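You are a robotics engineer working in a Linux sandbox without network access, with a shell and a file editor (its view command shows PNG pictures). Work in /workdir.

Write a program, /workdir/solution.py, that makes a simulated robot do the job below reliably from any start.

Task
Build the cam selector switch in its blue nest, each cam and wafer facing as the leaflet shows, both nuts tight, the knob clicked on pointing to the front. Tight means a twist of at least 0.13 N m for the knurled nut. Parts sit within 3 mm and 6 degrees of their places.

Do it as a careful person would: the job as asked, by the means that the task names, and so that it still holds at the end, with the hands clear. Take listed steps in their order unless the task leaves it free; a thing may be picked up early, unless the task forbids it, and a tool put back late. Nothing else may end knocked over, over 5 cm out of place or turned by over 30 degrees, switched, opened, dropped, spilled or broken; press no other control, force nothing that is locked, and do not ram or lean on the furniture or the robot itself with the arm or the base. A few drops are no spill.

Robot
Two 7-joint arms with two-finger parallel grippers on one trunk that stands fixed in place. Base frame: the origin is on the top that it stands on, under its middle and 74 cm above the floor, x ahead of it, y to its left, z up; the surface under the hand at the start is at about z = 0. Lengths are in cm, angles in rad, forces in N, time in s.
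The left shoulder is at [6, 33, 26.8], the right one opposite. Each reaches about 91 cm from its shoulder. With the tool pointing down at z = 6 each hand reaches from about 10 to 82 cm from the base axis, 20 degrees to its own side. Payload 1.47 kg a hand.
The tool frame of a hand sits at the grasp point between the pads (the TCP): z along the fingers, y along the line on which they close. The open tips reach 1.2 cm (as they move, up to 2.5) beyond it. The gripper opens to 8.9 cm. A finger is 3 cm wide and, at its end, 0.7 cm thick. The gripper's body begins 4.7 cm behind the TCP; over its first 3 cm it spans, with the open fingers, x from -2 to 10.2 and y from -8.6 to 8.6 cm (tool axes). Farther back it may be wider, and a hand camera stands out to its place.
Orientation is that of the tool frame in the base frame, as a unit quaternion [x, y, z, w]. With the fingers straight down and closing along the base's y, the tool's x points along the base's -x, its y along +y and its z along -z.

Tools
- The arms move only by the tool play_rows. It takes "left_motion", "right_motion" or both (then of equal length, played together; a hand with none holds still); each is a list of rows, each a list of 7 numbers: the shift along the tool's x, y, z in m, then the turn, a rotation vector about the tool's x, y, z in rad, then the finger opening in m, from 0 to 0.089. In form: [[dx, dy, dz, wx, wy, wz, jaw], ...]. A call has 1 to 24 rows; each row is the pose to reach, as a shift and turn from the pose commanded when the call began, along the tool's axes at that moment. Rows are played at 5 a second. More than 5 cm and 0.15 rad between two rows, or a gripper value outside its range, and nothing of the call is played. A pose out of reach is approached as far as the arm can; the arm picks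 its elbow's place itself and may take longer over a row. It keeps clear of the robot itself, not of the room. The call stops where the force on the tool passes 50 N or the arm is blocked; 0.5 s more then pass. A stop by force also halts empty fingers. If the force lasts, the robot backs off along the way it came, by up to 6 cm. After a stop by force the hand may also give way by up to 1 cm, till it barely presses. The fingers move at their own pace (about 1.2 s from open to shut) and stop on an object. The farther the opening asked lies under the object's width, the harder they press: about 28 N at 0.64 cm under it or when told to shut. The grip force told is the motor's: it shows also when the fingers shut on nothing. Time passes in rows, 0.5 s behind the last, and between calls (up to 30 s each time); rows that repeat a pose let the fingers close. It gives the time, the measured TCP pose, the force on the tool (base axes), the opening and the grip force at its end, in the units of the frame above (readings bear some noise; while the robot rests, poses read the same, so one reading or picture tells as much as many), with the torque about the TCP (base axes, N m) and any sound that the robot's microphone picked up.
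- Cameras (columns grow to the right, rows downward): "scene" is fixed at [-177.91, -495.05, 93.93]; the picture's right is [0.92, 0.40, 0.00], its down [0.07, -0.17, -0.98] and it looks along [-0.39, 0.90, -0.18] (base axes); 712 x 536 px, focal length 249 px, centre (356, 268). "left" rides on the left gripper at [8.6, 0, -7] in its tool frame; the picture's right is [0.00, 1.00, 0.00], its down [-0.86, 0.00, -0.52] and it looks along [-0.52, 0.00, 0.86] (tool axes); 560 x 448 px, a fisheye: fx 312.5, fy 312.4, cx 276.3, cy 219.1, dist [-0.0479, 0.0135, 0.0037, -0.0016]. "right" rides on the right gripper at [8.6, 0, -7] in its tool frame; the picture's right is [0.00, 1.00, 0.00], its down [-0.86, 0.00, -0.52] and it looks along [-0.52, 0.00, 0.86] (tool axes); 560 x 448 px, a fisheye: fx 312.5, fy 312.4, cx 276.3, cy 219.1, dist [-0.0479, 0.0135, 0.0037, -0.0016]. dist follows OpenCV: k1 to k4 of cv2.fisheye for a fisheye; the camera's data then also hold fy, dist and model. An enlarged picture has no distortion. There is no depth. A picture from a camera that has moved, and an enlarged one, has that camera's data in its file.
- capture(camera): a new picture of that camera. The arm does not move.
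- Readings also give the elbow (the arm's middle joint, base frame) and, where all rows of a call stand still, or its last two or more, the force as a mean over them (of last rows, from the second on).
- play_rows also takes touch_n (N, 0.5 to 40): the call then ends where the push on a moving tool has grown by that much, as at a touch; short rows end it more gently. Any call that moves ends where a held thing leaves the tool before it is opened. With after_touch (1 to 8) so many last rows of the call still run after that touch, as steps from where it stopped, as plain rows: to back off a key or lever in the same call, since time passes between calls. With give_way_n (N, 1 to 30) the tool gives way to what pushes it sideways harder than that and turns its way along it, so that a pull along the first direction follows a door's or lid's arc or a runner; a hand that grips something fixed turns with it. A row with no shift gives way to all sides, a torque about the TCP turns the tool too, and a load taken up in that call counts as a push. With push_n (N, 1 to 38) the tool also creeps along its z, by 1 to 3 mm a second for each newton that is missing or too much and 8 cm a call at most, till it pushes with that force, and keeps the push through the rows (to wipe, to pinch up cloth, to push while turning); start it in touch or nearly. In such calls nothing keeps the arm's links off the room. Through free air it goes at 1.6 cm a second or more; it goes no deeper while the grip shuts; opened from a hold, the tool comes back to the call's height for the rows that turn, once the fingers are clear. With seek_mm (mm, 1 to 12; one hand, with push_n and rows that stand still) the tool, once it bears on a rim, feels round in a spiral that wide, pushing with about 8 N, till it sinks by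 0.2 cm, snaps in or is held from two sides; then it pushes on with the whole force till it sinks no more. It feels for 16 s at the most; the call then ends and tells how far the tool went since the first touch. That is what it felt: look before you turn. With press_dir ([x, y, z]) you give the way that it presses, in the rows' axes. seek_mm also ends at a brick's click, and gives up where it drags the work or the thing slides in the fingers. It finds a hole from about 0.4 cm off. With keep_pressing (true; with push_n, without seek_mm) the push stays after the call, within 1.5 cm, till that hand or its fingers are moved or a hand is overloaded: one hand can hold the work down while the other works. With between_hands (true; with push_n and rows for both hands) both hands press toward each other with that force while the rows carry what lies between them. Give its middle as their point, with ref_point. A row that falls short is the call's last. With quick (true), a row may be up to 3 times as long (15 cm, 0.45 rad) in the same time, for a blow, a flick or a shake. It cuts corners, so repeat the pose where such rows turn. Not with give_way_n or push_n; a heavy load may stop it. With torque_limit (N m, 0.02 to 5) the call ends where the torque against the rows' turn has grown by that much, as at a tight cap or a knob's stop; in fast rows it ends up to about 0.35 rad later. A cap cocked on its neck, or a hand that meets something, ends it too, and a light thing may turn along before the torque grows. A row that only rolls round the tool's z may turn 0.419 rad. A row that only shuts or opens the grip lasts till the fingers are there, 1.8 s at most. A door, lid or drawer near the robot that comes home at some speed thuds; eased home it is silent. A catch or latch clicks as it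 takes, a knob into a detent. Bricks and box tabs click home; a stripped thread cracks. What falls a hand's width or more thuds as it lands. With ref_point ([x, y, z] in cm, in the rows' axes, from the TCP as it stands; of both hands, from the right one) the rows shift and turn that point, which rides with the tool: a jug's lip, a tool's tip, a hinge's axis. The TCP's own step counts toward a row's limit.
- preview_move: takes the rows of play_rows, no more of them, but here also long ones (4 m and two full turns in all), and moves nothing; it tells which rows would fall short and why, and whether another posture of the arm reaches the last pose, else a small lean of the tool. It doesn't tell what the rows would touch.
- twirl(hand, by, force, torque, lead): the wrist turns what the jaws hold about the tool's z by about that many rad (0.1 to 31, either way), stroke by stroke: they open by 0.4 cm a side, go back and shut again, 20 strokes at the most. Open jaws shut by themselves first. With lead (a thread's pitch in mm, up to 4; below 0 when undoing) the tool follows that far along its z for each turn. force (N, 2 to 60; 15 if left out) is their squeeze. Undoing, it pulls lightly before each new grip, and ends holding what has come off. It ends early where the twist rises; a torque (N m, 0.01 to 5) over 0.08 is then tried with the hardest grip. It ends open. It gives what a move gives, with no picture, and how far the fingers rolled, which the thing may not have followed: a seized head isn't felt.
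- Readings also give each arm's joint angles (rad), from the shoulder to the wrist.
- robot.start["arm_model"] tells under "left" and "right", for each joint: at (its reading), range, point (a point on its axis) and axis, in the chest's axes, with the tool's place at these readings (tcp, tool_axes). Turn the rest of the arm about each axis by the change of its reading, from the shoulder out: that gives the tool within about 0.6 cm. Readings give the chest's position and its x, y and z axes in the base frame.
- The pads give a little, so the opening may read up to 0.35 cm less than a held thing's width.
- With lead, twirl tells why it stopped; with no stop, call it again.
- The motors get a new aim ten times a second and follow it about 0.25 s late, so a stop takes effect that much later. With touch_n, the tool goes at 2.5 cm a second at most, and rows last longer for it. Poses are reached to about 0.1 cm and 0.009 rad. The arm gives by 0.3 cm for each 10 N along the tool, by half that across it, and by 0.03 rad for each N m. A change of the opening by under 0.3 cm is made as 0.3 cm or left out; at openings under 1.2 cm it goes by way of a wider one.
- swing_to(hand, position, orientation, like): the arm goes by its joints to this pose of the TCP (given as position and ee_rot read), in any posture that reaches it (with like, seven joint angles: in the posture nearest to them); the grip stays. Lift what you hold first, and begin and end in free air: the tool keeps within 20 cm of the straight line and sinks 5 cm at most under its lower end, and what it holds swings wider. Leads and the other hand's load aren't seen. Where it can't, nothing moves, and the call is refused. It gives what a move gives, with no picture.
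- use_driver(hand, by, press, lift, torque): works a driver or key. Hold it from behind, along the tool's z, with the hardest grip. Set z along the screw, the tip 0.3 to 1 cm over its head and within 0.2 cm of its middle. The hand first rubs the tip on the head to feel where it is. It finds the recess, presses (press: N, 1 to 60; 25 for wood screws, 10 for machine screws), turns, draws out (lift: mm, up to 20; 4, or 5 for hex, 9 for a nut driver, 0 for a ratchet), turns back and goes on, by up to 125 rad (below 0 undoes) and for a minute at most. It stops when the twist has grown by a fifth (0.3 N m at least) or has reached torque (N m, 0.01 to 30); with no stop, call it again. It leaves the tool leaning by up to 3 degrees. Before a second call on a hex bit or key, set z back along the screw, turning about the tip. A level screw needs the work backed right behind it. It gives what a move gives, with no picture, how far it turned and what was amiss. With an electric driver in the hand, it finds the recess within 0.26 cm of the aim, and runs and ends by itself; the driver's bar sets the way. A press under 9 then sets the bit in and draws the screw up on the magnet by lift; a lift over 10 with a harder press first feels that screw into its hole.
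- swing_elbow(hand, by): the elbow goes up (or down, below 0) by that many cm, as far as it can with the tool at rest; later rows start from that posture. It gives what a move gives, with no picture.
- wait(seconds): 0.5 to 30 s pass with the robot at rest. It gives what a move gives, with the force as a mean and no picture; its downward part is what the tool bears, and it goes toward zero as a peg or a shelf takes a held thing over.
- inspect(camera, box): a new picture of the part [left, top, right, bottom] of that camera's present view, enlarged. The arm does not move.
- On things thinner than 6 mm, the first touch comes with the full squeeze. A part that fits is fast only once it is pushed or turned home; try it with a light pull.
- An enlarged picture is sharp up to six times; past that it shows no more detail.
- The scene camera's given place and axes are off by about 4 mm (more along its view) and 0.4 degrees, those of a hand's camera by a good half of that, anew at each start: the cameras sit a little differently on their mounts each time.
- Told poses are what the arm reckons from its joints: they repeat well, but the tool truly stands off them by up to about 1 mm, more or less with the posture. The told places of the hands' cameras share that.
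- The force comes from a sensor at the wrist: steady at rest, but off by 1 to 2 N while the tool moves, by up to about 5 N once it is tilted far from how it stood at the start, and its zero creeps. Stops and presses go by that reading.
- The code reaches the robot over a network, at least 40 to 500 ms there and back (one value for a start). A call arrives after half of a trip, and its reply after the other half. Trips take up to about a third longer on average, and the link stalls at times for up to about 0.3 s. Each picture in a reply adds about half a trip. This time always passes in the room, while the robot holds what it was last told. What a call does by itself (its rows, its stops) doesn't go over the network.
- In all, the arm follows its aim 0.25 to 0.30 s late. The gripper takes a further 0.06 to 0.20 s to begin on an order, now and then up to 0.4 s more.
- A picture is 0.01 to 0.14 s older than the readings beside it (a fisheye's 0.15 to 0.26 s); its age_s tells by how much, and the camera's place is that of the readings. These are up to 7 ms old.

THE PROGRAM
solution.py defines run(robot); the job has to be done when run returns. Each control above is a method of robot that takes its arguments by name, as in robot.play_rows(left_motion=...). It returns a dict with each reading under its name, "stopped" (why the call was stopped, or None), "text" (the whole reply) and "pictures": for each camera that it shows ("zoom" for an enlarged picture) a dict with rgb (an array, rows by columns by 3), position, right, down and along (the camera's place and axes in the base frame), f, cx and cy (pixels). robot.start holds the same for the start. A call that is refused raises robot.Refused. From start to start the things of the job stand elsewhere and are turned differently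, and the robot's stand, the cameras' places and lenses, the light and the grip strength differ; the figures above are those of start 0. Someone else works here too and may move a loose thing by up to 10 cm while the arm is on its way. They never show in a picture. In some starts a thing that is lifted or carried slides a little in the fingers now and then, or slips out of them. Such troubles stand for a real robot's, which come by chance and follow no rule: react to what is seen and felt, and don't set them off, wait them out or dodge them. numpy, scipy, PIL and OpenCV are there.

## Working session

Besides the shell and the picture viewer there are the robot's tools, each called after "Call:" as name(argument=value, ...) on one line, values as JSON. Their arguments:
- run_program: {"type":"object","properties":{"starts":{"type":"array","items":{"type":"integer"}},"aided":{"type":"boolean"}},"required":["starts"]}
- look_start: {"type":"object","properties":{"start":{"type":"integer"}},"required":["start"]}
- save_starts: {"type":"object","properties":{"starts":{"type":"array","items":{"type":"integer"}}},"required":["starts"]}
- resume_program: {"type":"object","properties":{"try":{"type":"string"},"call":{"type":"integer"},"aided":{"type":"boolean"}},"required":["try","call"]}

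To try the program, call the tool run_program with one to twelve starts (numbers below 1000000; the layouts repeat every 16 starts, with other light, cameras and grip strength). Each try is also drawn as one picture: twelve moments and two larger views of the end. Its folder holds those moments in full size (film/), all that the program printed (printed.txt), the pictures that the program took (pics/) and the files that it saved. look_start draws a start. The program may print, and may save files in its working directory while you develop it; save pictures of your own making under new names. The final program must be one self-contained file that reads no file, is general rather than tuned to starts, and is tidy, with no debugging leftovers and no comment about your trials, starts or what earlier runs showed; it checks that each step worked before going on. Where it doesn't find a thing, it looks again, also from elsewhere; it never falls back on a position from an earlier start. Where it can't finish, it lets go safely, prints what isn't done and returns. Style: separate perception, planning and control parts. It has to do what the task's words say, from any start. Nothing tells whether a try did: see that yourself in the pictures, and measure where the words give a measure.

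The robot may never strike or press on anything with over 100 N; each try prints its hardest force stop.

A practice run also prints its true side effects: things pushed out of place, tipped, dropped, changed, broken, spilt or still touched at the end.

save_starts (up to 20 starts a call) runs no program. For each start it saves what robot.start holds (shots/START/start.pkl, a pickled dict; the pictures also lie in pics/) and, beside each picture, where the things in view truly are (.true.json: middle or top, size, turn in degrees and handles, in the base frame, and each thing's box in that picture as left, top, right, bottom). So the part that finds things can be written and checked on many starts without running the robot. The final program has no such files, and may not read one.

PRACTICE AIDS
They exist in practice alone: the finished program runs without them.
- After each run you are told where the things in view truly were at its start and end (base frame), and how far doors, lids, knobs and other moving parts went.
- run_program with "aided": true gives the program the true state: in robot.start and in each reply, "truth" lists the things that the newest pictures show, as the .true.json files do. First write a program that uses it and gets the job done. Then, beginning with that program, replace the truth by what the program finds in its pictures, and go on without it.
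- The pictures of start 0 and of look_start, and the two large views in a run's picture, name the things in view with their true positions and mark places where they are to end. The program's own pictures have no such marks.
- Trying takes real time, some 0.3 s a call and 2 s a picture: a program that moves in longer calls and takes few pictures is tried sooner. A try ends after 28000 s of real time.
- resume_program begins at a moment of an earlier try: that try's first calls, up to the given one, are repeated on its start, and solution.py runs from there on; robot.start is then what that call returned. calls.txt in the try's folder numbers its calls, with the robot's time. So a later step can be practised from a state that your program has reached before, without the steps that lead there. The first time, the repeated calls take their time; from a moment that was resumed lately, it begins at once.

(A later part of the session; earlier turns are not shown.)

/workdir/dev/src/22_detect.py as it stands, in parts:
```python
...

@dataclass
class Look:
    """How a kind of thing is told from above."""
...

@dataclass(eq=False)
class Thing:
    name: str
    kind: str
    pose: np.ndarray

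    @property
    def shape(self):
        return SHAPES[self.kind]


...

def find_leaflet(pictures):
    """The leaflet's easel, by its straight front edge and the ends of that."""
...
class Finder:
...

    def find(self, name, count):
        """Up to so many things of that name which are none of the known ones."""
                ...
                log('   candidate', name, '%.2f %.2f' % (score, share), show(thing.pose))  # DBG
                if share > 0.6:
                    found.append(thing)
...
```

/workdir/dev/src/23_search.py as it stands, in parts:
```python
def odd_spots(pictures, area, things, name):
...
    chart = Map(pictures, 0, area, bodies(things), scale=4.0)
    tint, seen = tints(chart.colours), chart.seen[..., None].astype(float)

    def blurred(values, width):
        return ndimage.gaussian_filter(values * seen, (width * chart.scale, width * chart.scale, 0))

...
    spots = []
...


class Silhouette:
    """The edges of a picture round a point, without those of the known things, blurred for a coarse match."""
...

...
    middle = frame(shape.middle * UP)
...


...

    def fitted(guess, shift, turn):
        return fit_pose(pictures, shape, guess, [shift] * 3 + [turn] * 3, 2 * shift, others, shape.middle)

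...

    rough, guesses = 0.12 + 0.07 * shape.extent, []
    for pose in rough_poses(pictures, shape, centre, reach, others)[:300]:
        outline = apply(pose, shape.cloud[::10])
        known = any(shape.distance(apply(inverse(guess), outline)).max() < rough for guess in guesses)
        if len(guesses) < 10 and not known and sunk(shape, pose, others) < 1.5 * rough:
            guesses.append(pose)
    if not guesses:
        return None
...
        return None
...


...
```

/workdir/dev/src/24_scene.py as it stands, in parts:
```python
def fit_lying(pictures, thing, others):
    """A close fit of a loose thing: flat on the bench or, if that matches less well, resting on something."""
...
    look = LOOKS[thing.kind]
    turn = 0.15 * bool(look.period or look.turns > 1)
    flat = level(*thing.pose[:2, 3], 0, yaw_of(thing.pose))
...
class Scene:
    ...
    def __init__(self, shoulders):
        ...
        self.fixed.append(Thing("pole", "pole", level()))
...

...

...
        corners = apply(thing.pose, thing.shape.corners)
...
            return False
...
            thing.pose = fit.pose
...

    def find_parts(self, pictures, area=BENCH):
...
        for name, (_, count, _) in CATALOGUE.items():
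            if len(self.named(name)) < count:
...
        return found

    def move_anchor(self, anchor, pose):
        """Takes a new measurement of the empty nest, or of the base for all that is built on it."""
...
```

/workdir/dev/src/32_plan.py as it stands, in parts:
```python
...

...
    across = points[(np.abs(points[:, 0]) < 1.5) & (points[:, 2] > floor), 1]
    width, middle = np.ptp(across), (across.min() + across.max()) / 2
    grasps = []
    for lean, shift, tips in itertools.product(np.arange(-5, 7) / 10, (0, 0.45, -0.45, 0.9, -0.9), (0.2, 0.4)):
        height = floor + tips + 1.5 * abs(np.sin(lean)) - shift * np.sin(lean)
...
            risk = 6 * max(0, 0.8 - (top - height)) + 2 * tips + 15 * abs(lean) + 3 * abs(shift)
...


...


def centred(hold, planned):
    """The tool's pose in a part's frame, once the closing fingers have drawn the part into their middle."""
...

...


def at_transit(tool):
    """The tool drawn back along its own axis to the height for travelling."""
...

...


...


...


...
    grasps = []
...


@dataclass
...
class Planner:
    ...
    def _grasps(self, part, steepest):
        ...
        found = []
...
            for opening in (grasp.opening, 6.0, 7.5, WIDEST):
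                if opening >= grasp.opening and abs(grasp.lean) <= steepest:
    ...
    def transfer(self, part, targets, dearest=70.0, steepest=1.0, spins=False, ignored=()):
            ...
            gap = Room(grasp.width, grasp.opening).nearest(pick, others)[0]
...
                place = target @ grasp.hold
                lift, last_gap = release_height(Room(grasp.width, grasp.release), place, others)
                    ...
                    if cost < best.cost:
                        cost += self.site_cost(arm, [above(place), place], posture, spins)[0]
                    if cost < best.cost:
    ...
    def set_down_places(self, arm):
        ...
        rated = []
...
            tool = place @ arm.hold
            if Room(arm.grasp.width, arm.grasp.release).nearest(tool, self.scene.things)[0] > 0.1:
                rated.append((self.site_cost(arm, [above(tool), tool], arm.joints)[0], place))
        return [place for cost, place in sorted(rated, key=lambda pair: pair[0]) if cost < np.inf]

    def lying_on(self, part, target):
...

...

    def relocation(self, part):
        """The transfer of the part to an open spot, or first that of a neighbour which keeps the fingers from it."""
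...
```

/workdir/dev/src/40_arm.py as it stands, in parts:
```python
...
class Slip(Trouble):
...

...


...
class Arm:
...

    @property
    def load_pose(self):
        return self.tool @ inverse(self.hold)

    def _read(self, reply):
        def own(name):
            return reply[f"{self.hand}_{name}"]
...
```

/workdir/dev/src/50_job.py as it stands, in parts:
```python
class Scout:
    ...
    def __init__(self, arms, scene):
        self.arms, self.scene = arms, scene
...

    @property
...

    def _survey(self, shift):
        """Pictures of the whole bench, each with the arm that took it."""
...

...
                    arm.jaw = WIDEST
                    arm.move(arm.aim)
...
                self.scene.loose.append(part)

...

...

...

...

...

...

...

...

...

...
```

```bash
cd /workdir; cat > /tmp/e.py <<'E'
exec(open('/workdir/dev/sub.py').read())
# ---- perception
between('def odd_spots(','class Silhouette:','''def odd_spots(pictures, area, things, name):
    """Patches of the named part's colour on the bench, besides the known things, as pairs of a score and a pose."""
    chart = Map(pictures, 0, area, bodies(things), scale=4.0)
    tint, seen = tints(chart.colours), chart.seen[..., None].astype(float)

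    def blurred(values, width):
        return ndimage.gaussian_filter(values * seen, (width * chart.scale, width * chart.scale, 0))

    kind, _, (usual, scatter) = CATALOGUE[name]
    contrast, radius = tint - blurred(tint, 4) / (blurred(1, 4) + 1e-9), SHAPES[kind].radius
    unusual = np.clip(((contrast / (0.04, 0.05, 0.15)) ** 2).sum(2, keepdims=True) / 12 - 0.4, 0, 1)
    alike = np.exp(-(((contrast - usual) / scatter) ** 2).sum(2, keepdims=True) / 12)
    score = blurred(unusual * alike, 0.35 * radius)[..., 0]
    spots = []
    for cell in np.argwhere((score == ndimage.maximum_filter(score, int(4 * radius * chart.scale))) & (score > 0.05)):
        ring = circle((radius + 3) * chart.scale, *cell, sides=60)
        patch = score[tuple(cell)] - ndimage.map_coordinates(score, ring.T, order=1, mode="nearest").max()
        if patch > 0.4 * score[tuple(cell)]:
            spots.append((patch, level(*(chart.origin + cell / chart.scale), 1.5)))
    return spots


''')
between('def search_pose(',None,'''def turned_over(shape, pose, axis):
    """The pose after half a turn about that axis of the shape, at half its height."""
    middle = frame(shape.middle * UP)
    return pose @ middle @ twist(np.pi * np.eye(6)[3 + axis]) @ inverse(middle)


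def search_pose(pictures, kind, centre, reach, others):
    """The pose of a part that may lie any way up within reach of a point, or None."""
    shape = SHAPES[kind]

    def fitted(guess, shift, turn):
        return fit_pose(pictures, shape, guess, [shift] * 3 + [turn] * 3, 2 * shift, others, shape.middle)

    def support(pose):
        return edge_support(pictures, shape, pose, others) if sunk(shape, pose, others) < 0.25 else -np.inf

    rough, guesses = 0.12 + 0.07 * shape.extent, []
    for pose in rough_poses(pictures, shape, centre, reach, others)[:300]:
        outline = apply(pose, shape.cloud[::10])
        known = any(shape.distance(apply(inverse(guess), outline)).max() < rough for guess in guesses)
        if len(guesses) < 10 and not known and sunk(shape, pose, others) < 1.5 * rough:
            guesses.append(pose)
    if not guesses:
        return None
    best = max((fitted(guess, rough, 0.15) for guess in guesses), key=lambda fit: support(fit.pose))
    twins = [fitted(turned_over(shape, best.pose, axis), 0.2, 0.05) for axis in range(3)]
    log('  twins', [(float(round(fit.share, 2)), float(round(support(fit.pose), 0))) for fit in [best, *twins]])  # DBG
    best = max([best, *twins], key=lambda fit: support(fit.pose))
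    for p in pictures: snap('examine', p, [(shape, best.pose)], others)  # DBG
    if best.share < 0.72 or support(best.pose) < 40:
        return None
    if kind == "cam":          # only its dot tells its faces apart
        log('  dot', support(best.pose) - support(turned_over(shape, best.pose, 0)))  # DBG
        return max(best.pose, turned_over(shape, best.pose, 0), key=support)
    if kind == "wafer":        # its faces are alike
        return min(best.pose, turned_over(shape, best.pose, 1), key=tilt_of)
    return best_turn(pictures, shape, best.pose, LOOKS[kind].turns, others)


def tint_of(pictures, thing, others):
    """The tint of a thing, from points a little inside its outline."""
    points = apply(thing.pose, thing.shape.middle + 0.7 * (thing.shape.cloud - thing.shape.middle))
    colours = [picture.sample(picture.project(points))[picture.shows(points, others)] for picture in pictures]
    return np.median(tints(np.vstack(colours)), axis=0)


''')
between('def same_place(','def find_leaflet(','')
sub('''    def find(self, name, count, ruled_out=()):''','''    def find(self, name, count):''')
sub('''                if share > 0.6 and not any(same_place(thing, other) for other in ruled_out):''','''                if share > 0.6:''')
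sub('''    """A close fit of a loose thing: flat on the bench or, if that matches less well, resting on something."""
    look = LOOKS[thing.kind]
''','''    """A close fit of a loose thing: flat on the bench or, if that matches less well, resting on something."""
    if tilt_of(thing.pose) > 0.3 or thing.pose[2, 3] > 2:
        spread = (0.3, 0.3, 0.1, 0.04, 0.04, 0.08)
        return fit_pose(pictures, thing.shape, thing.pose, spread, 0.5, others, thing.shape.middle)
    look = LOOKS[thing.kind]
''')
sub('''        self.loose, self.built, self.ruled_out = [], [], []''','''        self.loose, self.built = [], []''')
between('''    def find_parts(self, pictures, area=BENCH):''','''    def move_anchor(''','''    def _is_gone(self, thing, pictures):
        """Whether the pictures show the thing's place without it."""
        others = bodies(self.besides(thing), thing.pose, 25)
        corners = apply(thing.pose, thing.shape.corners)
        clear = [picture for picture in pictures if picture.shows(corners, others).mean() > 0.7
                 and apart(picture.pose, thing.pose) < 30]
        if not clear:
            return False
        fit = fit_lying(clearest(clear, thing.shape, thing.pose, others), thing, others)
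        log('   still there', thing.name, show(thing.pose), '%.2f' % fit.share)  # DBG
        if fit.share > 0.65 and apart(fit.pose, thing.pose) > 0.25:
            thing.pose = fit.pose
        return fit.share <= 0.65

    def find_parts(self, pictures, area=BENCH):
        """Drops the parts that have left their places, and finds missing ones that stand upright in the area."""
        self.loose = [thing for thing in self.loose if not self._is_gone(thing, pictures)]
        finder, found = Finder(pictures, area, self.things), []
        for name, (_, count, _) in CATALOGUE.items():
            if len(self.named(name)) < count:
                found += finder.find(name, count - len(self.named(name)))
        for thing in found:
            (self.fixed if thing.name == "stand" else self.loose).append(thing)
        return found

''')
# ---- planning
between('''@dataclass(eq=False)
class Grasp:''','''    @property
    def release(''','''@dataclass(eq=False)
class Grasp:
    hold: np.ndarray           # the tool's pose in the part's frame
    width: float
    opening: float             # that of the fingers as they come in
    lean: float
    cost: float
    landing: np.ndarray        # the part's pose as it is let go over a spot on the bench

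''')
between('def grasps_of(kind):','def centred(','''def grasps_across(shape, axes, floor, top, cost):
    """Grasps that close along y of these axes on a part: upright or leaning, in the middle of the pads or off it."""
    points = apply(inverse(axes), shape.cloud)
    across = points[(np.abs(points[:, 0]) < 1.5) & (points[:, 2] > floor), 1]
    width, middle = np.ptp(across), (across.min() + across.max()) / 2
    grasps = []
    for lean, shift, tips in itertools.product(np.arange(-5, 7) / 10, (0, 0.45, -0.45, 0.9, -0.9), (0.2, 0.4)):
        height = floor + tips + 1.5 * abs(np.sin(lean)) - shift * np.sin(lean)
        if top - height > 0.3 and width < WIDEST - 0.5:
            hold = axes @ level(0, middle, height) @ DOWN @ frame(rotation=rot_y(-lean)) @ level(-shift, 0, -tip_reach(width))
            risk = 6 * max(0, 0.8 - (top - height)) + 2 * tips + 15 * abs(lean) + 3 * abs(shift)
            grasps.append(Grasp(hold, width, np.clip(width + 1.0, 2.0, WIDEST), lean, cost + risk, level()))
    return grasps


GRASPS = {kind: [grasp for yaws, *band in grips for yaw, half in itertools.product(yaws, (0, 180))
                 for grasp in grasps_across(SHAPES[kind], level(yaw=np.radians(yaw + half)), *band)]
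          for kind, grips in GRIPS.items()}


''')
sub('''@dataclass
class Transfer:''','''def is_toppled(part):
    return tilt_of(part.pose) > 0.6


LANDING_TURNS = Rotation.from_euler("xy", np.mgrid[-1.3:1.31:0.1, -1.5:1.51:0.1].reshape(2, -1).T).as_matrix()


def with_landing(shape, grasp):
    """The grasp with the landing that brings the part nearest to upright without a long drop, and the cost of that."""
    tools = DOWN[:3, :3] @ LANDING_TURNS
    back = inverse(grasp.hold)
    lowest = (tools[:, 2] @ apply(back, shape.corners).T).min(1)
    drops = np.maximum(lowest - (tools[:, 2] @ Room(grasp.width, grasp.release).corners.T).min(1) + 0.3, 0)
    tilts = np.arccos(np.clip(tools[:, 2] @ back[:3, 2], -1, 1))
    costs = 30 * np.maximum(tilts, 0.5) + 5 * drops + 2 * drops ** 2 + 4 * np.arccos(-tools[:, 2, 2])
    best = costs.argmin()
    pose = frame((0, 0, drops[best] - lowest[best]), tools[best]) @ back
    return replace(grasp, cost=grasp.cost + costs[best], landing=level(*-apply(pose, shape.middle)[:2]) @ pose)


def righting_grasps(part):
    """Grasps that roll a toppled part toward upright: by its two faces if it lies on its side, else by its flanks."""
    shape, up = part.shape, part.pose[2, :3]
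    closings = [(rot_z(np.radians(yaw))[:, 1], cost) for yaws, _, _, cost in GRIPS[part.kind] for yaw in yaws]
    if abs(up[2]) < 0.6 and part.kind != "base":
        closings = [(UP, 0)]
    grasps = []
    for closing, cost in [(side * closing, cost) for closing, cost in closings for side in SIDES if abs(closing @ up) < 0.6]:
        across = unit(np.cross(closing, up))
        axes = frame(shape.middle * UP, np.c_[across, closing, np.cross(across, closing)])
        x, y, z = apply(inverse(axes), shape.cloud).T
        y, z = y[np.abs(x) < 1.5], z[np.abs(x) < 1.5]
        top = min(z[y > y.max() - 0.1].max(), z[y < y.min() + 0.1].max())
        for floor in {round(max(top - depth, z.min()), 1) for depth in (2.0, 1.5, 1.0)}:
            grasps += [with_landing(shape, grasp) for grasp in grasps_across(shape, axes, floor, top, cost)
                       if Room(grasp.opening, grasp.opening).nearest(part.pose @ grasp.hold, [part])[0] > 0.1]
    least = min((grasp.cost for grasp in grasps), default=0)
    return [replace(grasp, cost=grasp.cost - least) for grasp in grasps]


@dataclass
class Transfer:''')
sub('''        for grasp in GRASPS[part.kind]:
            for opening''','''        for grasp in righting_grasps(part) if is_toppled(part) else GRASPS[part.kind]:
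            for opening''')
sub('''            for target in targets if gap > 0.08 else ():
''','''            for target in targets @ grasp.landing if gap > 0.08 else ():
''')
sub('''        for place in self.free_places(arm.load, arm.load_pose):
''','''        for place in self.free_places(arm.load, arm.load_pose) @ arm.grasp.landing:
''')
sub('''self.site_cost(arm, [at_transit(tool), tool], arm.joints)[0], place))''','''self.site_cost(arm, [above(tool), tool], arm.joints)[0], place))''')
sub('''self.site_cost(arm, [raised(place, TRANSIT - place[2, 3]), place], posture, spins)[0]''','''self.site_cost(arm, [above(place), place], posture, spins)[0]''')
sub('''def at_transit(tool):''','''def above(tool):
    """The tool lifted straight to the height for travelling."""
    return raised(tool, max(0.0, TRANSIT - tool[2, 3]))


def at_transit(tool):''')
between('''    def lying_on(self, part, target):''','''    def relocation(''','''    def lying_on(self, part, target):
        """The loose things that take the room which the part needs at its target, or on its way down to it."""
        def gap(thing):
            points = apply(inverse(target) @ thing.pose, thing.shape.cloud)
            return min(part.shape.distance(np.minimum(points, (np.inf, np.inf, z))).min() for z in (0.1, np.inf))

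        return [thing for thing in self.scene.loose if thing is not part and gap(thing) < 0.3]

''')
# ---- control
sub('''    """A part got away from that arm."""

    def __init__(self, message, arm):
        super().__init__(message)
        self.arm = arm
''','''    """A part got away from that arm; its pose is where it was last known."""

    def __init__(self, message, arm, part):
        super().__init__(f"the {part.name} {message}")
        self.arm, self.part = arm, part
''')
between('''    def look_around(self, arm, place):''','''class Handler:''','''    def _examine(self, name, spot, reach):
        """Looks at a spot from three sides for a missing part that may lie any way up; adds it to the scene."""
        kind, centre = CATALOGUE[name][0], spot[:3, 3]
        others, pictures = bodies(self.scene.things, spot, 15), []
        for arm in sorted(self.arms, key=lambda arm: abs(apart(frame(arm.kinematics.shoulder), spot) - 40) + 8 * arm.parked):
            for turn in (0, 2.1, -2.1, 1.0, -1.0):
                if len(pictures) < 3 and arm.travel(self._viewpoint(arm, spot, TRANSIT, turn) @ level(x=4)):
                    arm.jaw = WIDEST
                    arm.move(arm.aim)
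                    picture = arm.zoom(centre[None], reach[0] + SHAPES[kind].extent)
                    pictures += [picture] * bool(picture.shows(centre[None])[0])
        pose = search_pose(pictures, kind, centre, np.array(reach), others) if len(pictures) > 1 else None
        log('  examined', name, show(spot), reach, len(pictures), '->', pose is not None and (show(pose), apply(pose, SHAPES[kind].middle), np.degrees(tilt_of(pose))))  # DBG
        if pose is not None:
            part = Thing(name, kind, pose)
            part.name = name_by_tint(kind, tint_of(pictures, part, others) - self.bench_tint)[0]
            print('DBG found', part.name, apply(pose, SHAPES[kind].middle), 'tilt %.0f' % np.degrees(tilt_of(pose)))
            if len(self.scene.named(part.name)) < CATALOGUE[part.name][1]:
                self.scene.loose.append(part)

    def _likely_spots(self, name, pictures, area, place):
        """Brings the scene up to date; returns spots where the missing part may lie, the likeliest first."""
        upright = [thing for thing in self.scene.find_parts(pictures, area) if thing.name == name]
        self.scene.loose = [thing for thing in self.scene.loose if thing not in upright]
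        spots = [level(*apply(thing.pose, thing.shape.middle)[:2], 1.5) for thing in upright]
        odd = odd_spots(pictures, area, self.scene.things, name)
        log('  spots', [show(s) for s in spots], [('%.2f' % a, show(s)) for a, s in odd])  # DBG
        for p in pictures: snap('around', p, bodies(self.scene.loose))  # DBG
        odd = [spot for _, spot in sorted(odd, key=lambda pair: -pair[0] / (20 + apart(pair[1], place)))]
        return spots + [spot for spot in odd if all(apart(spot, other) > 1.5 for other in spots)][:3]

    def _hiding_places(self, arm, name, place):
        """Spots with their reach, one after another: round the place, on the nest, then all over the bench."""
        reach = (1.5 + SHAPES[CATALOGUE[name][0]].extent / 2,) * 2 + (2.0,)
        arm.rise()
        arm.jaw = WIDEST
        pictures = [arm.look()]
        pictures += [arm.look() for turn in (0.9, -0.9) if arm.travel(self._viewpoint(arm, place, 27, turn))]
        x, y = place[:2, 3]
        for spot in self._likely_spots(name, pictures, (x - 18, x + 18, y - 18, y + 18), place):
            yield spot, reach
        nest = self.scene.named("nest")[0].pose
        for shift in self.SHIFTS:
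            if apart(place, nest) < 15 or shift:
                yield raised(nest, 5.5), (6.5, 6.5, 4.5)
            for spot in self._likely_spots(name, [picture for _, picture in self._survey(shift)], BENCH, place):
                yield spot, reach

    def search(self, arm, name, place):
        """Searches till one more part of that name is known; tells whether that is so."""
        wanted = len(self.scene.named(name)) + 1
        for spot, reach in self._hiding_places(arm, name, place):
            self._examine(name, spot, reach)
            if len(self.scene.named(name)) >= wanted:
                return True
        return False

    def find_again(self, arm, part):
        """Forgets where the part was, and searches for it from there."""
        self.scene.loose = [thing for thing in self.scene.loose if thing is not part]
        self.search(arm, part.name, part.pose)


''')
sub('''        self.arms, self.scene = arms, scene

    def _survey''','''        self.arms, self.scene = arms, scene
        self.bench_tint = np.median(tints(np.array([arm.lens["rgb"] for arm in arms], float)).reshape(-1, 3), axis=0)

    def _survey''')
sub('''            self.scene.loose.remove(part)
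            self.scene.ruled_out.append(part)
            self.scout.look_around(arm, part.pose)
            raise Trouble(f"the {part.name} is not where it was seen")
        turned, part.pose = abs(wrap(yaw_of(fit.pose) - yaw_of(part.pose))), fit.pose
''','''            raise Slip("is not where it was seen", arm, part)
        turned, part.pose = np.linalg.norm(untwist(inverse(part.pose) @ fit.pose)[3:]), fit.pose
''')
sub('''            self.scout.look_around(arm, part.pose)
            raise Trouble(f"the fingers did not get round the {part.name}")
''','''            raise Slip("did not come between the fingers", arm, part)
''')
sub('''            part, arm.load = arm.load, None
            print(''','''            part, arm.load.pose, arm.load = arm.load, arm.load_pose, None
            print(''')
sub('''raise Slip(f"the {part.name} slipped out of the fingers", arm)''','''raise Slip("slipped out of the fingers", arm, part)''')
sub('''                arm.move(raised(place @ arm.hold, 1.0), step=1.0)
                arm.move(raised(place @ arm.hold, -0.1), step=0.2, touch_n=3)
                self.check_load(arm)
                if self.let_go(arm):
                    self.scene.loose.append(part)
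                    arm.rise()
                    return
''','''                arm.move(raised(place @ arm.hold, -0.1), step=0.2, touch_n=3)
                self.check_load(arm)
                if self.let_go(arm):
                    self.scene.loose.append(part)
                    self._draw_back(arm, part)
                    return
''')
sub('''    def put_down(self, arm, places):''','''    def _draw_back(self, arm, part):
        """Leaves a part that was set down; one that was let go on its edge falls over, and is looked at anew."""
        tipped = tilt_of(part.pose) > 0.3
        if tipped:
            arm.set_jaw(arm.grasp.release + 0.8)
            arm.move(backed(arm.aim, 4), step=0.4)
            arm.move(above(arm.aim))
            self.scout.find_again(arm, part)
        else:
            arm.rise()

    def put_down(self, arm, places):''')
sub('''        self.scout.look_around(min(self.scout.arms, key=lambda arm: arm.parked), things[0].pose)
        raise Trouble(f"the {things[0].name} is out of reach")
''','''        raise Slip("is out of reach", self.scout.idle_arm, things[0])
''')
sub('''    def _survey(self, shift):''','''    @property
    def idle_arm(self):
        """The arm that is over the bench."""
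        return min(self.arms, key=lambda arm: arm.parked)

    def _survey(self, shift):''')
sub('''    def _regrip(self, arm, roll):
        """Opens, rolls back to that angle and shuts on the nut; returns the twist that reads as none."""''','''    def _regrip(self, arm, nut, roll):
        """Opens, rolls back to that angle and shuts on the nut; returns the twist that reads as none."""''')
sub('''            raise Trouble("the nut is not on its stud")''','''            raise Slip("is not on its stud", arm, nut)''')
sub('self._regrip(arm, -2.75)','self._regrip(arm, nut, -2.75)')
sub('self._regrip(arm, -1.5)','self._regrip(arm, nut, -1.5)')
sub('self._tighten(arm):','self._tighten(arm, nut):')
sub('def _tighten(self, arm):','def _tighten(self, arm, nut):')
sub('''        raise Trouble("a nut did not get tight")''','''        raise Lost("a nut did not get tight")''')
between('''    def _plan(self, step, attempt):''','''    def _build_in(''','''    def _loose_parts(self, name):
        """The loose parts of that name, the nearest to the nest first; if none is known, one is searched for."""
        if not any(thing.name == name for thing in self.scene.loose):
            self.scout.search(self.scout.idle_arm, name, self.anchor.pose)
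        parts = [thing for thing in self.scene.loose if thing.name == name]
        return sorted(parts, key=lambda part: apart(part.pose, self.anchor.pose))

    def _plan(self, step, attempt):
        """The transfer for a step; or None, after a thing was first moved out of the way or stood upright."""
        targets = [self.anchor.pose @ step.seat @ level(yaw=2 * np.pi * k / step.turns) for k in range(step.turns)]
        parts = self._loose_parts(step.name)
        if not parts:
            covers = [thing for thing in self.scene.loose if apply(thing.pose, thing.shape.corners)[:, 2].mean()
                      > thing.shape.corners[:, 2].mean() + 0.25]
            if not covers:
                raise Lost(f"no {step.name} was found")
            return self.handler.move_aside(covers)
        for part in parts:
            if not is_toppled(part) and not self.planner.lying_on(part, targets[0]):
                nut = part.kind == "nut"
                plan = self.planner.transfer(part, targets, 14 + 4 * attempt, 0.0 if nut else 0.25, nut)
                if plan:
                    return plan
        return self.handler.move_aside(self.planner.lying_on(parts[0], targets[0]) or parts)

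''')
sub('''            part.pose, least = arm.load_pose, 0.85
''','''            least = 0.85
''')
sub('''raise Slip(f"the {part.name} is not at its seat", arm)''','''raise Slip("is not at its seat", arm, part)''')
sub('''            self.scout.look_around(trouble.arm, trouble.arm.tool)
        for arm in self.arms:
            if arm.load:
                try:
                    self.handler.unload(arm)
                except Slip as slip:
                    self._recover(slip)
''','''            self.scout.find_again(trouble.arm, trouble.part)
        for arm in self.arms:
            if arm.load:
                try:
                    self.handler.unload(arm)
                except Slip as slip:
                    self._recover(slip)
''')
sub('for attempt in range(12):','for attempt in range(16):')
E
python3 /tmp/e.py; grep -n "look_around\|ruled_out\|loose_parts" dev/src/*.py
sed -i 's/search_pose(ps, SHAPES\[kind\], centre/search_pose(ps, kind, centre/; s/fit and (apply(fit.pose, SHAPES\[kind\].middle), np.degrees(tilt_of(fit.pose)).round(), round(fit.share, 2))/fit is not None and (apply(fit, SHAPES[kind].middle), np.degrees(tilt_of(fit)).round(), name_by_tint(kind, tint_of(ps, Thing("", kind, fit), others) - bench))/; s/if fit: ims += \[cv2.resize(overlay(p, \[(SHAPES\[kind\], fit.pose)\]/if fit is not None: poses[n, ours(t["name"])] = fit; ims += [cv2.resize(overlay(p, [(SHAPES[kind], fit)]/; s/^ims = \[\]/ims = []; poses = {}; snap = lambda *a: 0/; s/^    name = c/    bench = np.median(tints(np.array([c["state"]["start"]["pictures"][h]["rgb"] for h in ("left", "right")], float)).reshape(-1, 3), axis=0)\n    name = c/' dev/test_search.py; echo "if poses: _pk.dump(poses, open('cases/poses.pkl', 'wb'))" >> dev/test_search.py
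python3 dev/test_search.py spots 80 81 82 83 85 87 88 89 91 92; python3 dev/test_search.py pose 80 81 82 83 85 87 88 89 91 92 | grep -v twins
```

```text
dev/src/50_job.py:450:    def _loose_parts(self, name):
dev/src/50_job.py:460:        parts = self._loose_parts(step.name)
80 yellow cam slip at 33 -18 [[32.9, -20.0, 1.0]]
    around 1 ['0.71 (32.5 -20.3)']
    survey 4 ['0.73 (33.0 -20.8)', '0.19 (43.0 44.0)', '0.13 (12.2 17.0)', '0.10 (25.8 46.5)']
81 base slip at 23 -11 [[10.1, -3.9, 2.0]]
    around 1 ['0.40 (11.2 -5.3)']
    survey 1 ['0.58 (11.2 -5.8)']
82 nut slip at 34 -19 [[38.5, -19.3, 0.6]]
    around 4 ['0.88 (38.0 -19.3)', '0.44 (24.3 -16.8)', '0.17 (34.5 -34.1)', '0.09 (50.5 -23.6)']
    survey 6 ['0.88 (38.2 -19.2)', '0.58 (56.0 66.5)', '0.13 (50.2 -36.5)', '0.07 (14.2 67.0)', '0.05 (2.0 -5.0)']
83 wafer slip at 30 -13 [[30.1, -11.4, 5.2]]
    around 0 []
    survey 1 ['0.05 (28.8 9.2)']
85 blue cam slip at 27 -22 [[22.2, -23.4, 1.0]]
    around 2 ['0.78 (22.0 -23.0)', '0.39 (31.8 -30.0)']
    survey 5 ['0.77 (22.0 -23.2)', '0.33 (31.8 -30.0)', '0.15 (55.2 -39.8)', '0.09 (36.8 -40.0)', '0.03 (14.2 72.0)']
87 blue cam slip at 29 -23 [[24.0, -51.8, 1.0]]
    around 1 ['0.08 (29.3 -25.0)']
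    survey 3 ['0.78 (23.5 -52.0)', '0.08 (32.8 -25.0)', '0.05 (32.5 -33.8)']
88 yellow cam slip at 30 -34 [[31.8, -36.6, 1.0]]
    around 1 ['0.66 (31.0 -36.2)']
    survey 2 ['0.51 (31.2 -37.0)', '0.05 (49.8 -35.0)']
89 green cam slip at 30 -4 [[35.1, -10.1, 1.0]]
    around 1 ['0.19 (36.1 -10.1)']
    survey 5 ['0.31 (36.0 -10.2)', '0.25 (53.8 -38.2)', '0.20 (29.5 -19.2)', '0.18 (59.8 5.0)', '0.11 (44.5 -30.0)']
91 yellow cam slip at 31 -15 [[30.6, -42.2, 1.0]]
    around 1 ['0.03 (25.1 -13.6)']
    survey 3 ['0.79 (30.2 -42.2)', '0.18 (31.0 20.8)', '0.04 (39.8 -23.8)']
92 yellow cam slip at 30 -14 [[29.5, -19.1, 1.0]]
    around 1 ['0.77 (28.9 -20.0)']
    survey 7 ['0.68 (29.5 -19.5)', '0.21 (18.0 19.8)', '0.21 (21.5 42.8)', '0.14 (23.8 21.2)', '0.12 (19.0 36.8)']
  dot 15.72374393265568
80 yellow switch cam [32.9, -20.0, 1.0] 67.0 90 -> (array([ 32.888, -19.959,   1.062]), np.float64(90.0), ('yellow cam', np.float64(6.3366813626579015))) 6 s
81 oven thermostat [10.1, -3.9, 2.0] -120.0 109 -> (array([10.059, -3.928,  2.759]), np.float64(108.0), ('base', np.float64(8.196154494446096))) 6 s
82 knurled nut [38.5, -19.3, 0.6] -140.0 180 -> (array([ 38.417, -19.399,   0.547]), np.float64(180.0), ('nut', np.float64(1.544814576188463))) 7 s
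83 contact wafer [30.1, -11.4, 5.2] -90.0 12 -> (array([ 30.154, -11.413,   5.235]), np.float64(12.0), ('wafer', np.float64(0.4291753894250685))) 9 s
83 selector front plate [36.4, -2.7, 1.3] 83.0 9 -> (array([36.455, -2.609,  1.425]), np.float64(9.0), ('plate', np.float64(0.47132082869504477))) 7 s
  dot 9.388098379585188
85 blue switch cam [22.2, -23.4, 1.0] -119.0 90 -> (array([ 22.148, -23.303,   1.037]), np.float64(90.0), ('blue cam', np.float64(2.5604668397413484))) 6 s
  dot 5.914931293192637
87 blue switch cam [24.0, -51.8, 1.0] -17.0 90 -> (array([ 23.999, -51.789,   0.992]), np.float64(90.0), ('blue cam', np.float64(0.8566506210688929))) 6 s
  dot 15.313287109716157
88 yellow switch cam [31.8, -36.6, 1.0] -59.0 90 -> (array([ 31.735, -36.589,   1.029]), np.float64(90.0), ('yellow cam', np.float64(5.842929839181731))) 6 s
  dot 17.271430332722957
89 green switch cam [35.1, -10.1, 1.0] 4.0 90 -> (array([ 35.1  , -10.129,   1.042]), np.float64(90.0), ('green cam', np.float64(5.408458842620431))) 7 s
89 selector front plate [30.3, -23.4, 1.7] -56.0 13 -> (array([ 30.345, -23.428,   1.728]), np.float64(14.0), ('plate', np.float64(0.9345822742958508))) 7 s
  dot 5.302796527539272
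91 yellow switch cam [30.6, -42.2, 1.0] 75.0 90 -> (array([ 30.578, -42.212,   1.011]), np.float64(90.0), ('yellow cam', np.float64(4.971401556450295))) 6 s
  dot 13.516992408931117
92 yellow switch cam [29.5, -19.1, 1.0] 83.0 90 -> (array([ 29.508, -19.12 ,   1.052]), np.float64(90.0), ('yellow cam', np.float64(7.766625291028194))) 6 s
```

```bash
cd /workdir; cat > dev/test_right.py <<'E'
exec(open('/workdir/dev/env.py').read())
import sys, time
poses = _pk.load(open('cases/poses.pkl', 'rb'))
class R: pass
def trial(c, name, pose, tag):
    R.start = c['state']['start']; b = Builder(R)
    for key, things in c['state']['things'].items(): setattr(b.scene, key, [Thing(*t) for t in things])
    b.scene.loose = [t for t in b.scene.loose if not (t.name == name and apart(t.pose, pose) < 1)]
    part = Thing(name, CATALOGUE[name][0], pose); b.scene.loose.append(part)
    t0 = time.time(); p = b.planner.relocation(part)
    if not p: print(tag, name, 'NONE', '%.0f s' % (time.time() - t0), flush=True); return
    g = p.grasp; tool = p.target @ g.hold
    print(tag, name, 'tilt %.0f' % np.degrees(tilt_of(pose)), '->', p.part.name, p.arm.hand, 'cost %.1f' % p.cost, 'lean', g.lean, 'w %.2f' % g.width, 'pick', show(p.part.pose @ g.hold), 'release', show(tool),
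          'tilt %.0f drop %.1f' % (np.degrees(tilt_of(p.target)), apply(p.target, p.part.shape.corners)[:, 2].min()), '%.0f s' % (time.time() - t0), flush=True)
if sys.argv[1] == 'real':
    for (n, name), pose in poses.items():
        trial(_pk.load(open('cases/c%s.pkl' % n, 'rb')), name, pose, n)
else:
    c = _pk.load(open('cases/c82.pkl', 'rb'))
    for name in ('red cam', 'nut', 'knob', 'plate', 'wafer'):
        for rv in ((np.pi, 0, 0), (np.pi / 2, 0, 0)):
            pose = level(30, 5, 0, 1.0) @ twist(np.r_[0, 0, 0, rv]); pose = raised(pose, -apply(pose, SHAPES[CATALOGUE[name][0]].corners)[:, 2].min())
            trial(c, name, pose, 'made')
E
python3 dev/test_right.py real > /tmp/r1.txt 2>&1 & python3 dev/test_right.py made > /tmp/r2.txt 2>&1; wait; cat /tmp/r1.txt /tmp/r2.txt
```

```text
80 yellow cam tilt 90 -> yellow cam right cost 1.4 lean 0.0 w 1.07 pick [32.784 -20.226 4.124 | yaw 67.73 tilt 0.08 -0.03] release [37.453 -24.715 3.212 | yaw 171.36 tilt -6.18 -40.63] tilt 44 drop -0.0 2 s
81 base tilt 108 -> base left cost 8.5 lean -0.2 w 8.05 pick [10.526 -4.256 5.444 | yaw -29.95 tilt 9.33 -6.60] release [33.757 38.639 5.852 | yaw 70.05 tilt -15.83 -55.05] tilt 31 drop -0.0 9 s
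82 nut tilt 180 -> nut left cost 1.6 lean 0.1 w 1.94 pick [38.856 -19.941 2.883 | yaw 128.17 tilt 3.74 -4.34] release [38.794 1.609 2.604 | yaw 51.19 tilt 33.47 41.61] tilt 106 drop 0.2 2 s
83 wafer tilt 12 -> wafer right cost 1.5 lean 0.0 w 4.86 pick [30.665 -11.011 7.127 | yaw -90.31 tilt -0.12 11.97] release [19.500 9.000 2.483 | yaw -45.31 tilt 0.00 0.00] tilt 0 drop 0.0 0 s
83 plate tilt 9 -> plate left cost 2.3 lean 0.0 w 4.87 pick [36.486 -2.348 3.176 | yaw -96.71 tilt 0.99 8.47] release [40.500 7.500 2.481 | yaw -96.71 tilt 0.00 0.00] tilt 0 drop 0.0 0 s
85 blue cam tilt 90 -> blue cam left cost 5.3 lean 0.2 w 1.07 pick [22.523 -22.616 3.844 | yaw -118.76 tilt 5.44 10.00] release [33.190 -30.261 3.229 | yaw -59.48 tilt 35.41 20.87] tilt 44 drop 0.0 3 s
87 blue cam tilt 90 -> blue cam right cost 2.8 lean 0.1 w 1.07 pick [23.962 -51.777 3.890 | yaw 163.15 tilt 5.48 -1.64] release [36.160 -49.606 3.153 | yaw 149.19 tilt -21.05 -35.30] tilt 44 drop 0.1 2 s
88 yellow cam tilt 90 -> yellow cam right cost 4.2 lean 0.0 w 1.07 pick [31.603 -36.332 4.088 | yaw 121.13 tilt 0.33 0.20] release [30.353 -44.185 3.200 | yaw -163.32 tilt 11.80 -39.37] tilt 44 drop 0.0 2 s
89 green cam tilt 90 -> green cam left cost 8.6 lean -0.2 w 1.07 pick [35.306 -10.101 4.351 | yaw 3.57 tilt 11.34 0.97] release [27.871 18.736 3.396 | yaw 169.65 tilt 7.38 40.43] tilt 44 drop 0.0 6 s
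89 plate tilt 14 -> plate right cost 2.0 lean 0.0 w 4.87 pick [30.576 -23.772 3.450 | yaw 124.17 tilt 7.48 -11.11] release [40.500 -40.500 2.481 | yaw 124.17 tilt 0.00 0.00] tilt 0 drop 0.0 0 s
91 yellow cam tilt 90 -> yellow cam right cost 3.3 lean 0.0 w 1.07 pick [30.521 -42.494 4.071 | yaw -104.58 tilt 0.29 -0.08] release [33.191 -40.785 3.203 | yaw 151.22 tilt -19.79 -36.02] tilt 44 drop -0.0 2 s
92 yellow cam tilt 90 -> yellow cam left cost 1.4 lean 0.0 w 1.07 pick [29.485 -19.408 4.111 | yaw 82.75 tilt 0.25 -0.03] release [33.944 -35.358 3.201 | yaw 7.07 tilt -5.06 40.79] tilt 44 drop 0.0 2 s
made red cam tilt 180 -> red cam left cost 1.0 lean 0.3 w 2.29 pick [29.686 4.333 3.061 | yaw 64.80 tilt -7.21 -15.32] release [32.051 5.845 2.755 | yaw 37.15 tilt 45.06 28.96] tilt 94 drop 0.0 6 s
made red cam tilt 90 -> red cam left cost 1.0 lean 0.0 w 1.07 pick [30.450 4.711 4.043 | yaw 57.30 tilt -0.00 0.00] release [26.269 11.547 3.200 | yaw -167.70 tilt 8.75 -40.16] tilt 44 drop 0.0 2 s
made nut tilt 180 -> nut left cost 1.6 lean 0.1 w 1.94 pick [29.623 4.413 2.877 | yaw 57.30 tilt -3.09 -4.81] release [31.460 5.960 2.604 | yaw 45.00 tilt 37.76 37.76] tilt 106 drop 0.2 2 s
made nut tilt 90 -> nut left cost 0.9 lean 0.0 w 1.08 pick [30.454 4.708 3.258 | yaw 57.30 tilt -0.00 0.00] release [24.613 12.119 3.153 | yaw 147.30 tilt -22.21 -34.59] tilt 44 drop 0.7 2 s
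made knob tilt 180 -> knob right cost 1.5 lean 0.6 w 3.53 pick [31.257 4.448 3.084 | yaw 156.30 tilt 29.62 -13.01] release [27.201 11.808 2.978 | yaw -45.00 tilt -39.04 39.04] tilt 71 drop 0.3 10 s
made knob tilt 90 -> knob left cost 1.0 lean 0.0 w 2.00 pick [30.841 4.460 4.864 | yaw 57.30 tilt -0.00 0.00] release [27.842 14.011 3.791 | yaw -77.70 tilt 43.85 9.56] tilt 38 drop 0.0 2 s
made plate tilt 180 -> plate left cost 1.3 lean 0.6 w 4.87 pick [29.304 3.916 2.940 | yaw 57.30 tilt -17.48 -27.22] release [32.270 7.196 4.356 | yaw 24.65 tilt -50.11 -26.17] tilt 65 drop 0.0 2 s
made plate tilt 90 -> plate left cost 1.0 lean 0.0 w 1.42 pick [30.597 4.616 4.832 | yaw 57.30 tilt -0.00 0.00] release [21.303 6.545 3.948 | yaw -80.47 tilt 43.09 13.03] tilt 39 drop -0.0 2 s
made wafer tilt 180 -> wafer left cost 1.4 lean 0.6 w 4.86 pick [29.504 4.228 2.881 | yaw 57.30 tilt -17.48 -27.22] release [32.502 5.485 3.868 | yaw 0.00 tilt -56.46 0.00] tilt 65 drop 0.0 2 s
made wafer tilt 90 -> wafer left cost 1.2 lean 0.0 w 1.10 pick [30.463 4.703 7.549 | yaw -122.70 tilt -0.00 0.00] release [21.802 9.126 4.507 | yaw 150.43 tilt 28.65 38.90] tilt 33 drop 0.1 2 s
```

```bash
cd /workdir; cat > /tmp/e.py <<'E'
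exec(open('/workdir/dev/sub.py').read())
sub('axes = frame(shape.middle * UP, np.c_[across','axes = frame(0.65 * shape.high * UP, np.c_[across')
sub('''    costs = 30 * np.maximum(tilts, 0.5) + 5 * drops + 2 * drops ** 2 + 4 * np.arccos(-tools[:, 2, 2])
''','''    costs = (30 * np.maximum(tilts, 0.5) + 50 * np.maximum(tilts - 1.5, 0) + 5 * drops + 2 * drops ** 2
             + 4 * np.arccos(-tools[:, 2, 2]))
''')
E
python3 /tmp/e.py; python3 dev/test_right.py real | grep base; python3 dev/test_right.py made | grep "tilt 180"
cat > dev/exp8.py <<'E'


def run(robot):
    b, arm, s = restore(robot)
    name = s['text'][4:].split(' slipped')[0].split(' is not')[0]
    try:
        b._recover(Slip('slipped', arm, Thing(name, CATALOGUE[name][0], level(*arm.tool[:2, 3]))))
        b._carry_out(STEPS[len(b.scene.built)])
    except Lost as lost:
        print('LOST', lost)
    for a in b.arms: a.park()
    truth = robot.capture(camera='scene').get('truth')
    if truth:
        for t in truth['things'] if isinstance(truth, dict) else truth:
            if t.get('tilt', 0) > 3: print('DBG tilted', t['name'], t['centre'], t['tilt'])
E
dev/build.sh dev/resume.py dev/exp8.py
```

```text
81 base tilt 108 -> base left cost 16.0 lean 0.0 w 7.10 pick [9.028 -3.338 3.093 | yaw 149.94 tilt -0.53 -0.92] release [32.649 35.916 6.428 | yaw -166.52 tilt 46.88 11.24] tilt 51 drop 0.1 3 s
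made red cam tilt 180 -> red cam left cost 1.5 lean 0.6 w 2.29 pick [29.558 4.062 3.080 | yaw 64.80 tilt -13.78 -29.27] release [32.790 4.544 2.602 | yaw 0.00 tilt 53.40 -0.00] tilt 77 drop 0.3 10 s
made nut tilt 180 -> nut left cost 1.7 lean 0.5 w 1.94 pick [29.779 4.656 3.091 | yaw 57.30 tilt -14.84 -23.11] release [31.826 6.326 2.604 | yaw 45.00 tilt 37.76 37.76] tilt 83 drop 1.5 1 s
made knob tilt 180 -> knob right cost 1.5 lean 0.6 w 3.53 pick [31.597 4.299 3.075 | yaw 156.30 tilt 29.62 -13.01] release [27.279 11.729 3.020 | yaw -45.00 tilt -39.04 39.04] tilt 71 drop 0.0 9 s
made plate tilt 180 -> plate left cost 1.3 lean 0.6 w 4.87 pick [29.304 3.916 2.927 | yaw 57.30 tilt -17.48 -27.22] release [32.259 7.191 4.362 | yaw 24.65 tilt -50.11 -26.17] tilt 65 drop 0.0 2 s
made wafer tilt 180 -> wafer left cost 1.4 lean 0.6 w 4.86 pick [29.504 4.228 2.916 | yaw 57.30 tilt -17.48 -27.22] release [32.533 5.485 3.868 | yaw 0.00 tilt -56.46 0.00] tilt 65 drop 0.1 2 s
2250 solution.py
```

Call:
resume_program(try="030_start80", call=200, aided=true)

```text
start 80: the program ran to its end; ended at 470 s after 81 calls; force stops 0; side effects: none; picture: runs/041_start80/film.png
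truly, at the start (base frame, cm): oven thermostat middle [14.8, -2.4, 5.1], turned -31.0 degrees; red switch cam middle [31.9, -17.7, 0.5], turned 26.0 degrees; contact wafer middle [15.1, 20.1, 0.5], turned -85.0 degrees; yellow switch cam middle [35.0, -32.6, 0.5], turned -46.0 degrees; contact wafer middle [41.6, 20.5, 0.5], turned -60.0 degrees; blue switch cam middle [19.3, -32.1, 0.5], turned -85.0 degrees; contact wafer middle [25.4, 42.2, 0.5], turned -139.0 degrees; green switch cam middle [30.4, -26.4, 0.5], turned -168.0 degrees; contact wafer middle [44.8, 40.4, 0.5], turned -109.0 degrees; selector front plate middle [29.9, 13.3, 0.7], turned 180.0 degrees; knurled nut middle [21.5, -13.0, 0.6], turned -128.0 degrees; knurled nut middle [44.2, -19.5, 0.6], turned -96.0 degrees; selector knob middle [25.1, -43.4, 1.0], turned 48.0 degrees; selector switch leaflet middle [60.2, -8.8, 13.3], turned -90.0 degrees
truly, at the end (base frame, cm): oven thermostat middle [30.7, -3.0, 6.3], turned -89.0 degrees; red switch cam middle [30.2, -3.0, 4.6], turned -179.0 degrees; contact wafer middle [15.1, 20.1, 0.5], turned -85.0 degrees; yellow switch cam middle [30.5, -2.7, 5.7], turned 91.0 degrees; contact wafer middle [30.1, -3.1, 4.6], turned -90.0 degrees; blue switch cam middle [19.3, -32.1, 0.5], turned -85.0 degrees; contact wafer middle [25.4, 42.2, 0.5], turned -139.0 degrees; green switch cam middle [30.4, -26.4, 0.5], turned -168.0 degrees; contact wafer middle [44.8, 40.4, 0.5], turned -109.0 degrees; selector front plate middle [29.9, 13.3, 0.7], turned 180.0 degrees; knurled nut middle [21.5, -13.0, 0.6], turned -128.0 degrees; knurled nut middle [44.2, -19.5, 0.6], turned -96.0 degrees; selector knob middle [25.1, -43.4, 1.0], turned 48.0 degrees
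DBG state /workdir/runs/030_start80/state03.pkl 337.1 337.1
Trying again: the yellow cam slipped.
DBG found yellow cam [ 32.908 -19.989   1.085] tilt 90
DBG found yellow cam [ 37.438 -22.956   0.537] tilt 0
DBG yellow cam seated 463 s
DBG tilted red switch cam [30.2, -3.0, 4.6] 180
```

Call:
resume_program(try="030_start82", call=576, aided=true)

```text
start 82: the program ran to its end; ended at 1176 s after 84 calls; force stops 0; side effects: none; picture: runs/042_start82/film.png
truly, at the start (base frame, cm): oven thermostat middle [30.6, -2.1, 5.1], turned 80.0 degrees; red switch cam middle [15.1, -32.4, 0.5], turned -84.0 degrees; contact wafer middle [13.4, 4.2, 0.5], turned -171.0 degrees; yellow switch cam middle [37.8, -41.4, 0.5], turned 5.0 degrees; contact wafer middle [32.7, 11.6, 0.5], turned -115.0 degrees; blue switch cam middle [16.9, -38.4, 0.5], turned -56.0 degrees; contact wafer middle [18.8, 19.9, 0.5], turned -107.0 degrees; green switch cam middle [19.8, -44.0, 0.5], turned -82.0 degrees; contact wafer middle [51.3, 22.1, 0.5], turned -49.0 degrees; selector front plate middle [14.4, -17.0, 0.7], turned -105.0 degrees; knurled nut middle [42.7, -26.8, 0.6], turned -58.0 degrees; knurled nut middle [35.9, -33.7, 0.6], turned -64.0 degrees; selector knob middle [18.3, -62.0, 1.0], turned 64.0 degrees; selector switch leaflet middle [60.1, -24.7, 13.3], turned -92.0 degrees
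truly, at the end (base frame, cm): oven thermostat middle [30.7, -18.0, 6.3], turned -92.0 degrees; red switch cam middle [30.2, -18.0, 4.6], turned 177.0 degrees; contact wafer middle [30.0, -18.0, 4.6], turned -92.0 degrees; yellow switch cam middle [30.5, -17.7, 5.7], turned 88.0 degrees; contact wafer middle [30.0, -18.0, 5.7], turned -92.0 degrees; blue switch cam middle [30.9, -18.0, 6.7], turned -2.0 degrees; contact wafer middle [30.0, -18.0, 6.8], turned -92.0 degrees; green switch cam middle [30.5, -18.3, 7.8], turned -92.0 degrees; contact wafer middle [30.0, -18.0, 7.9], turned -92.0 degrees; selector front plate middle [30.5, -18.0, 9.2], turned -92.0 degrees; knurled nut middle [38.5, -19.3, 0.6], turned -140.0 degrees; knurled nut middle [30.6, -14.7, 9.3], turned 7.0 degrees; selector knob middle [18.3, -62.0, 1.0], turned 64.0 degrees
DBG state /workdir/runs/030_start82/state11.pkl 1003.3 1003.3
Trying again: the nut slipped.
DBG found nut [ 38.411 -19.386   0.558] tilt 180
DBG tight 8 [0.16 0.17 0.19 0.22]
DBG nut seated 1167 s
DBG tilted yellow switch cam [30.5, -17.7, 5.7] 180
DBG tilted knurled nut [38.5, -19.3, 0.6] 180
```

```bash
cd /workdir; python3 - <<'E'
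s=open('dev/exp8.py').read()
s=s.replace("        b._carry_out(STEPS[len(b.scene.built)])\n","        b._carry_out(STEPS[len(b.scene.built)])\n        if name == 'nut': b._carry_out(STEPS[len(b.scene.built)])\n")
open('dev/exp8.py','w').write(s)
E
dev/build.sh dev/resume.py dev/exp8.py
```

```text
2251 solution.py
```

Call:
resume_program(try="030_start82", call=576, aided=true)

```text
start 82: the program ran to its end; ended at 2347 s after 658 calls; force stops 0; side effects: none; picture: runs/043_start82/film.png
truly, at the start (base frame, cm): oven thermostat middle [30.6, -2.1, 5.1], turned 80.0 degrees; red switch cam middle [15.1, -32.4, 0.5], turned -84.0 degrees; contact wafer middle [13.4, 4.2, 0.5], turned -171.0 degrees; yellow switch cam middle [37.8, -41.4, 0.5], turned 5.0 degrees; contact wafer middle [32.7, 11.6, 0.5], turned -115.0 degrees; blue switch cam middle [16.9, -38.4, 0.5], turned -56.0 degrees; contact wafer middle [18.8, 19.9, 0.5], turned -107.0 degrees; green switch cam middle [19.8, -44.0, 0.5], turned -82.0 degrees; contact wafer middle [51.3, 22.1, 0.5], turned -49.0 degrees; selector front plate middle [14.4, -17.0, 0.7], turned -105.0 degrees; knurled nut middle [42.7, -26.8, 0.6], turned -58.0 degrees; knurled nut middle [35.9, -33.7, 0.6], turned -64.0 degrees; selector knob middle [18.3, -62.0, 1.0], turned 64.0 degrees; selector switch leaflet middle [60.1, -24.7, 13.3], turned -92.0 degrees
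truly, at the end (base frame, cm): oven thermostat middle [30.7, -18.0, 6.3], turned -92.0 degrees; contact wafer middle [30.0, -18.0, 4.6], turned -92.0 degrees; contact wafer middle [30.0, -18.0, 5.7], turned -92.0 degrees; contact wafer middle [30.0, -18.0, 6.8], turned -92.0 degrees; contact wafer middle [30.0, -18.0, 7.9], turned -92.0 degrees; selector front plate middle [30.5, -18.0, 9.2], turned -92.0 degrees; knurled nut middle [32.3, 4.2, 0.6], turned 170.0 degrees; knurled nut middle [30.6, -14.7, 9.3], turned 8.0 degrees; selector knob middle [18.3, -62.0, 1.0], turned 64.0 degrees
DBG state /workdir/runs/030_start82/state11.pkl 1003.3 1003.3
Trying again: the nut slipped.
DBG found nut [ 38.406 -19.39    0.549] tilt 180
DBG tight 8 [0.15 0.16 0.19 0.22]
DBG nut seated 1172 s
DBG found nut [40.42  -0.642  0.562] tilt 180
Trying again: the nut did not come between the fingers.
DBG found nut [40.608 -0.086  0.532] tilt 179
DBG found nut [39.698 -0.913  0.624] tilt 180
Trying again: the nut did not come between the fingers.
DBG found nut [40.148 -1.116  0.636] tilt 180
DBG found nut [39.502 -0.703  0.602] tilt 180
DBG found nut [38.052 -1.01   0.607] tilt 180
Trying again: the nut did not come between the fingers.
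DBG found nut [37.999 -0.84   0.554] tilt 179
DBG found nut [26.923  4.285  0.617] tilt 180
Trying again: the nut did not come between the fingers.
DBG found nut [26.635  4.115  0.607] tilt 180
Trying again: the nut did not come between the fingers.
DBG found nut [26.36   4.175  0.541] tilt 180
DBG found nut [16.828 -0.776  0.569] tilt 180
DBG found nut [21.528  9.282  0.543] tilt 180
DBG found nut [19.773  8.672  0.543] tilt 180
DBG found nut [18.006  8.844  0.53 ] tilt 179
DBG found nut [22.575  0.373  1.065] tilt 89
DBG found nut [32.29   4.159  0.502] tilt 0
LOST the nut could not be built in
```

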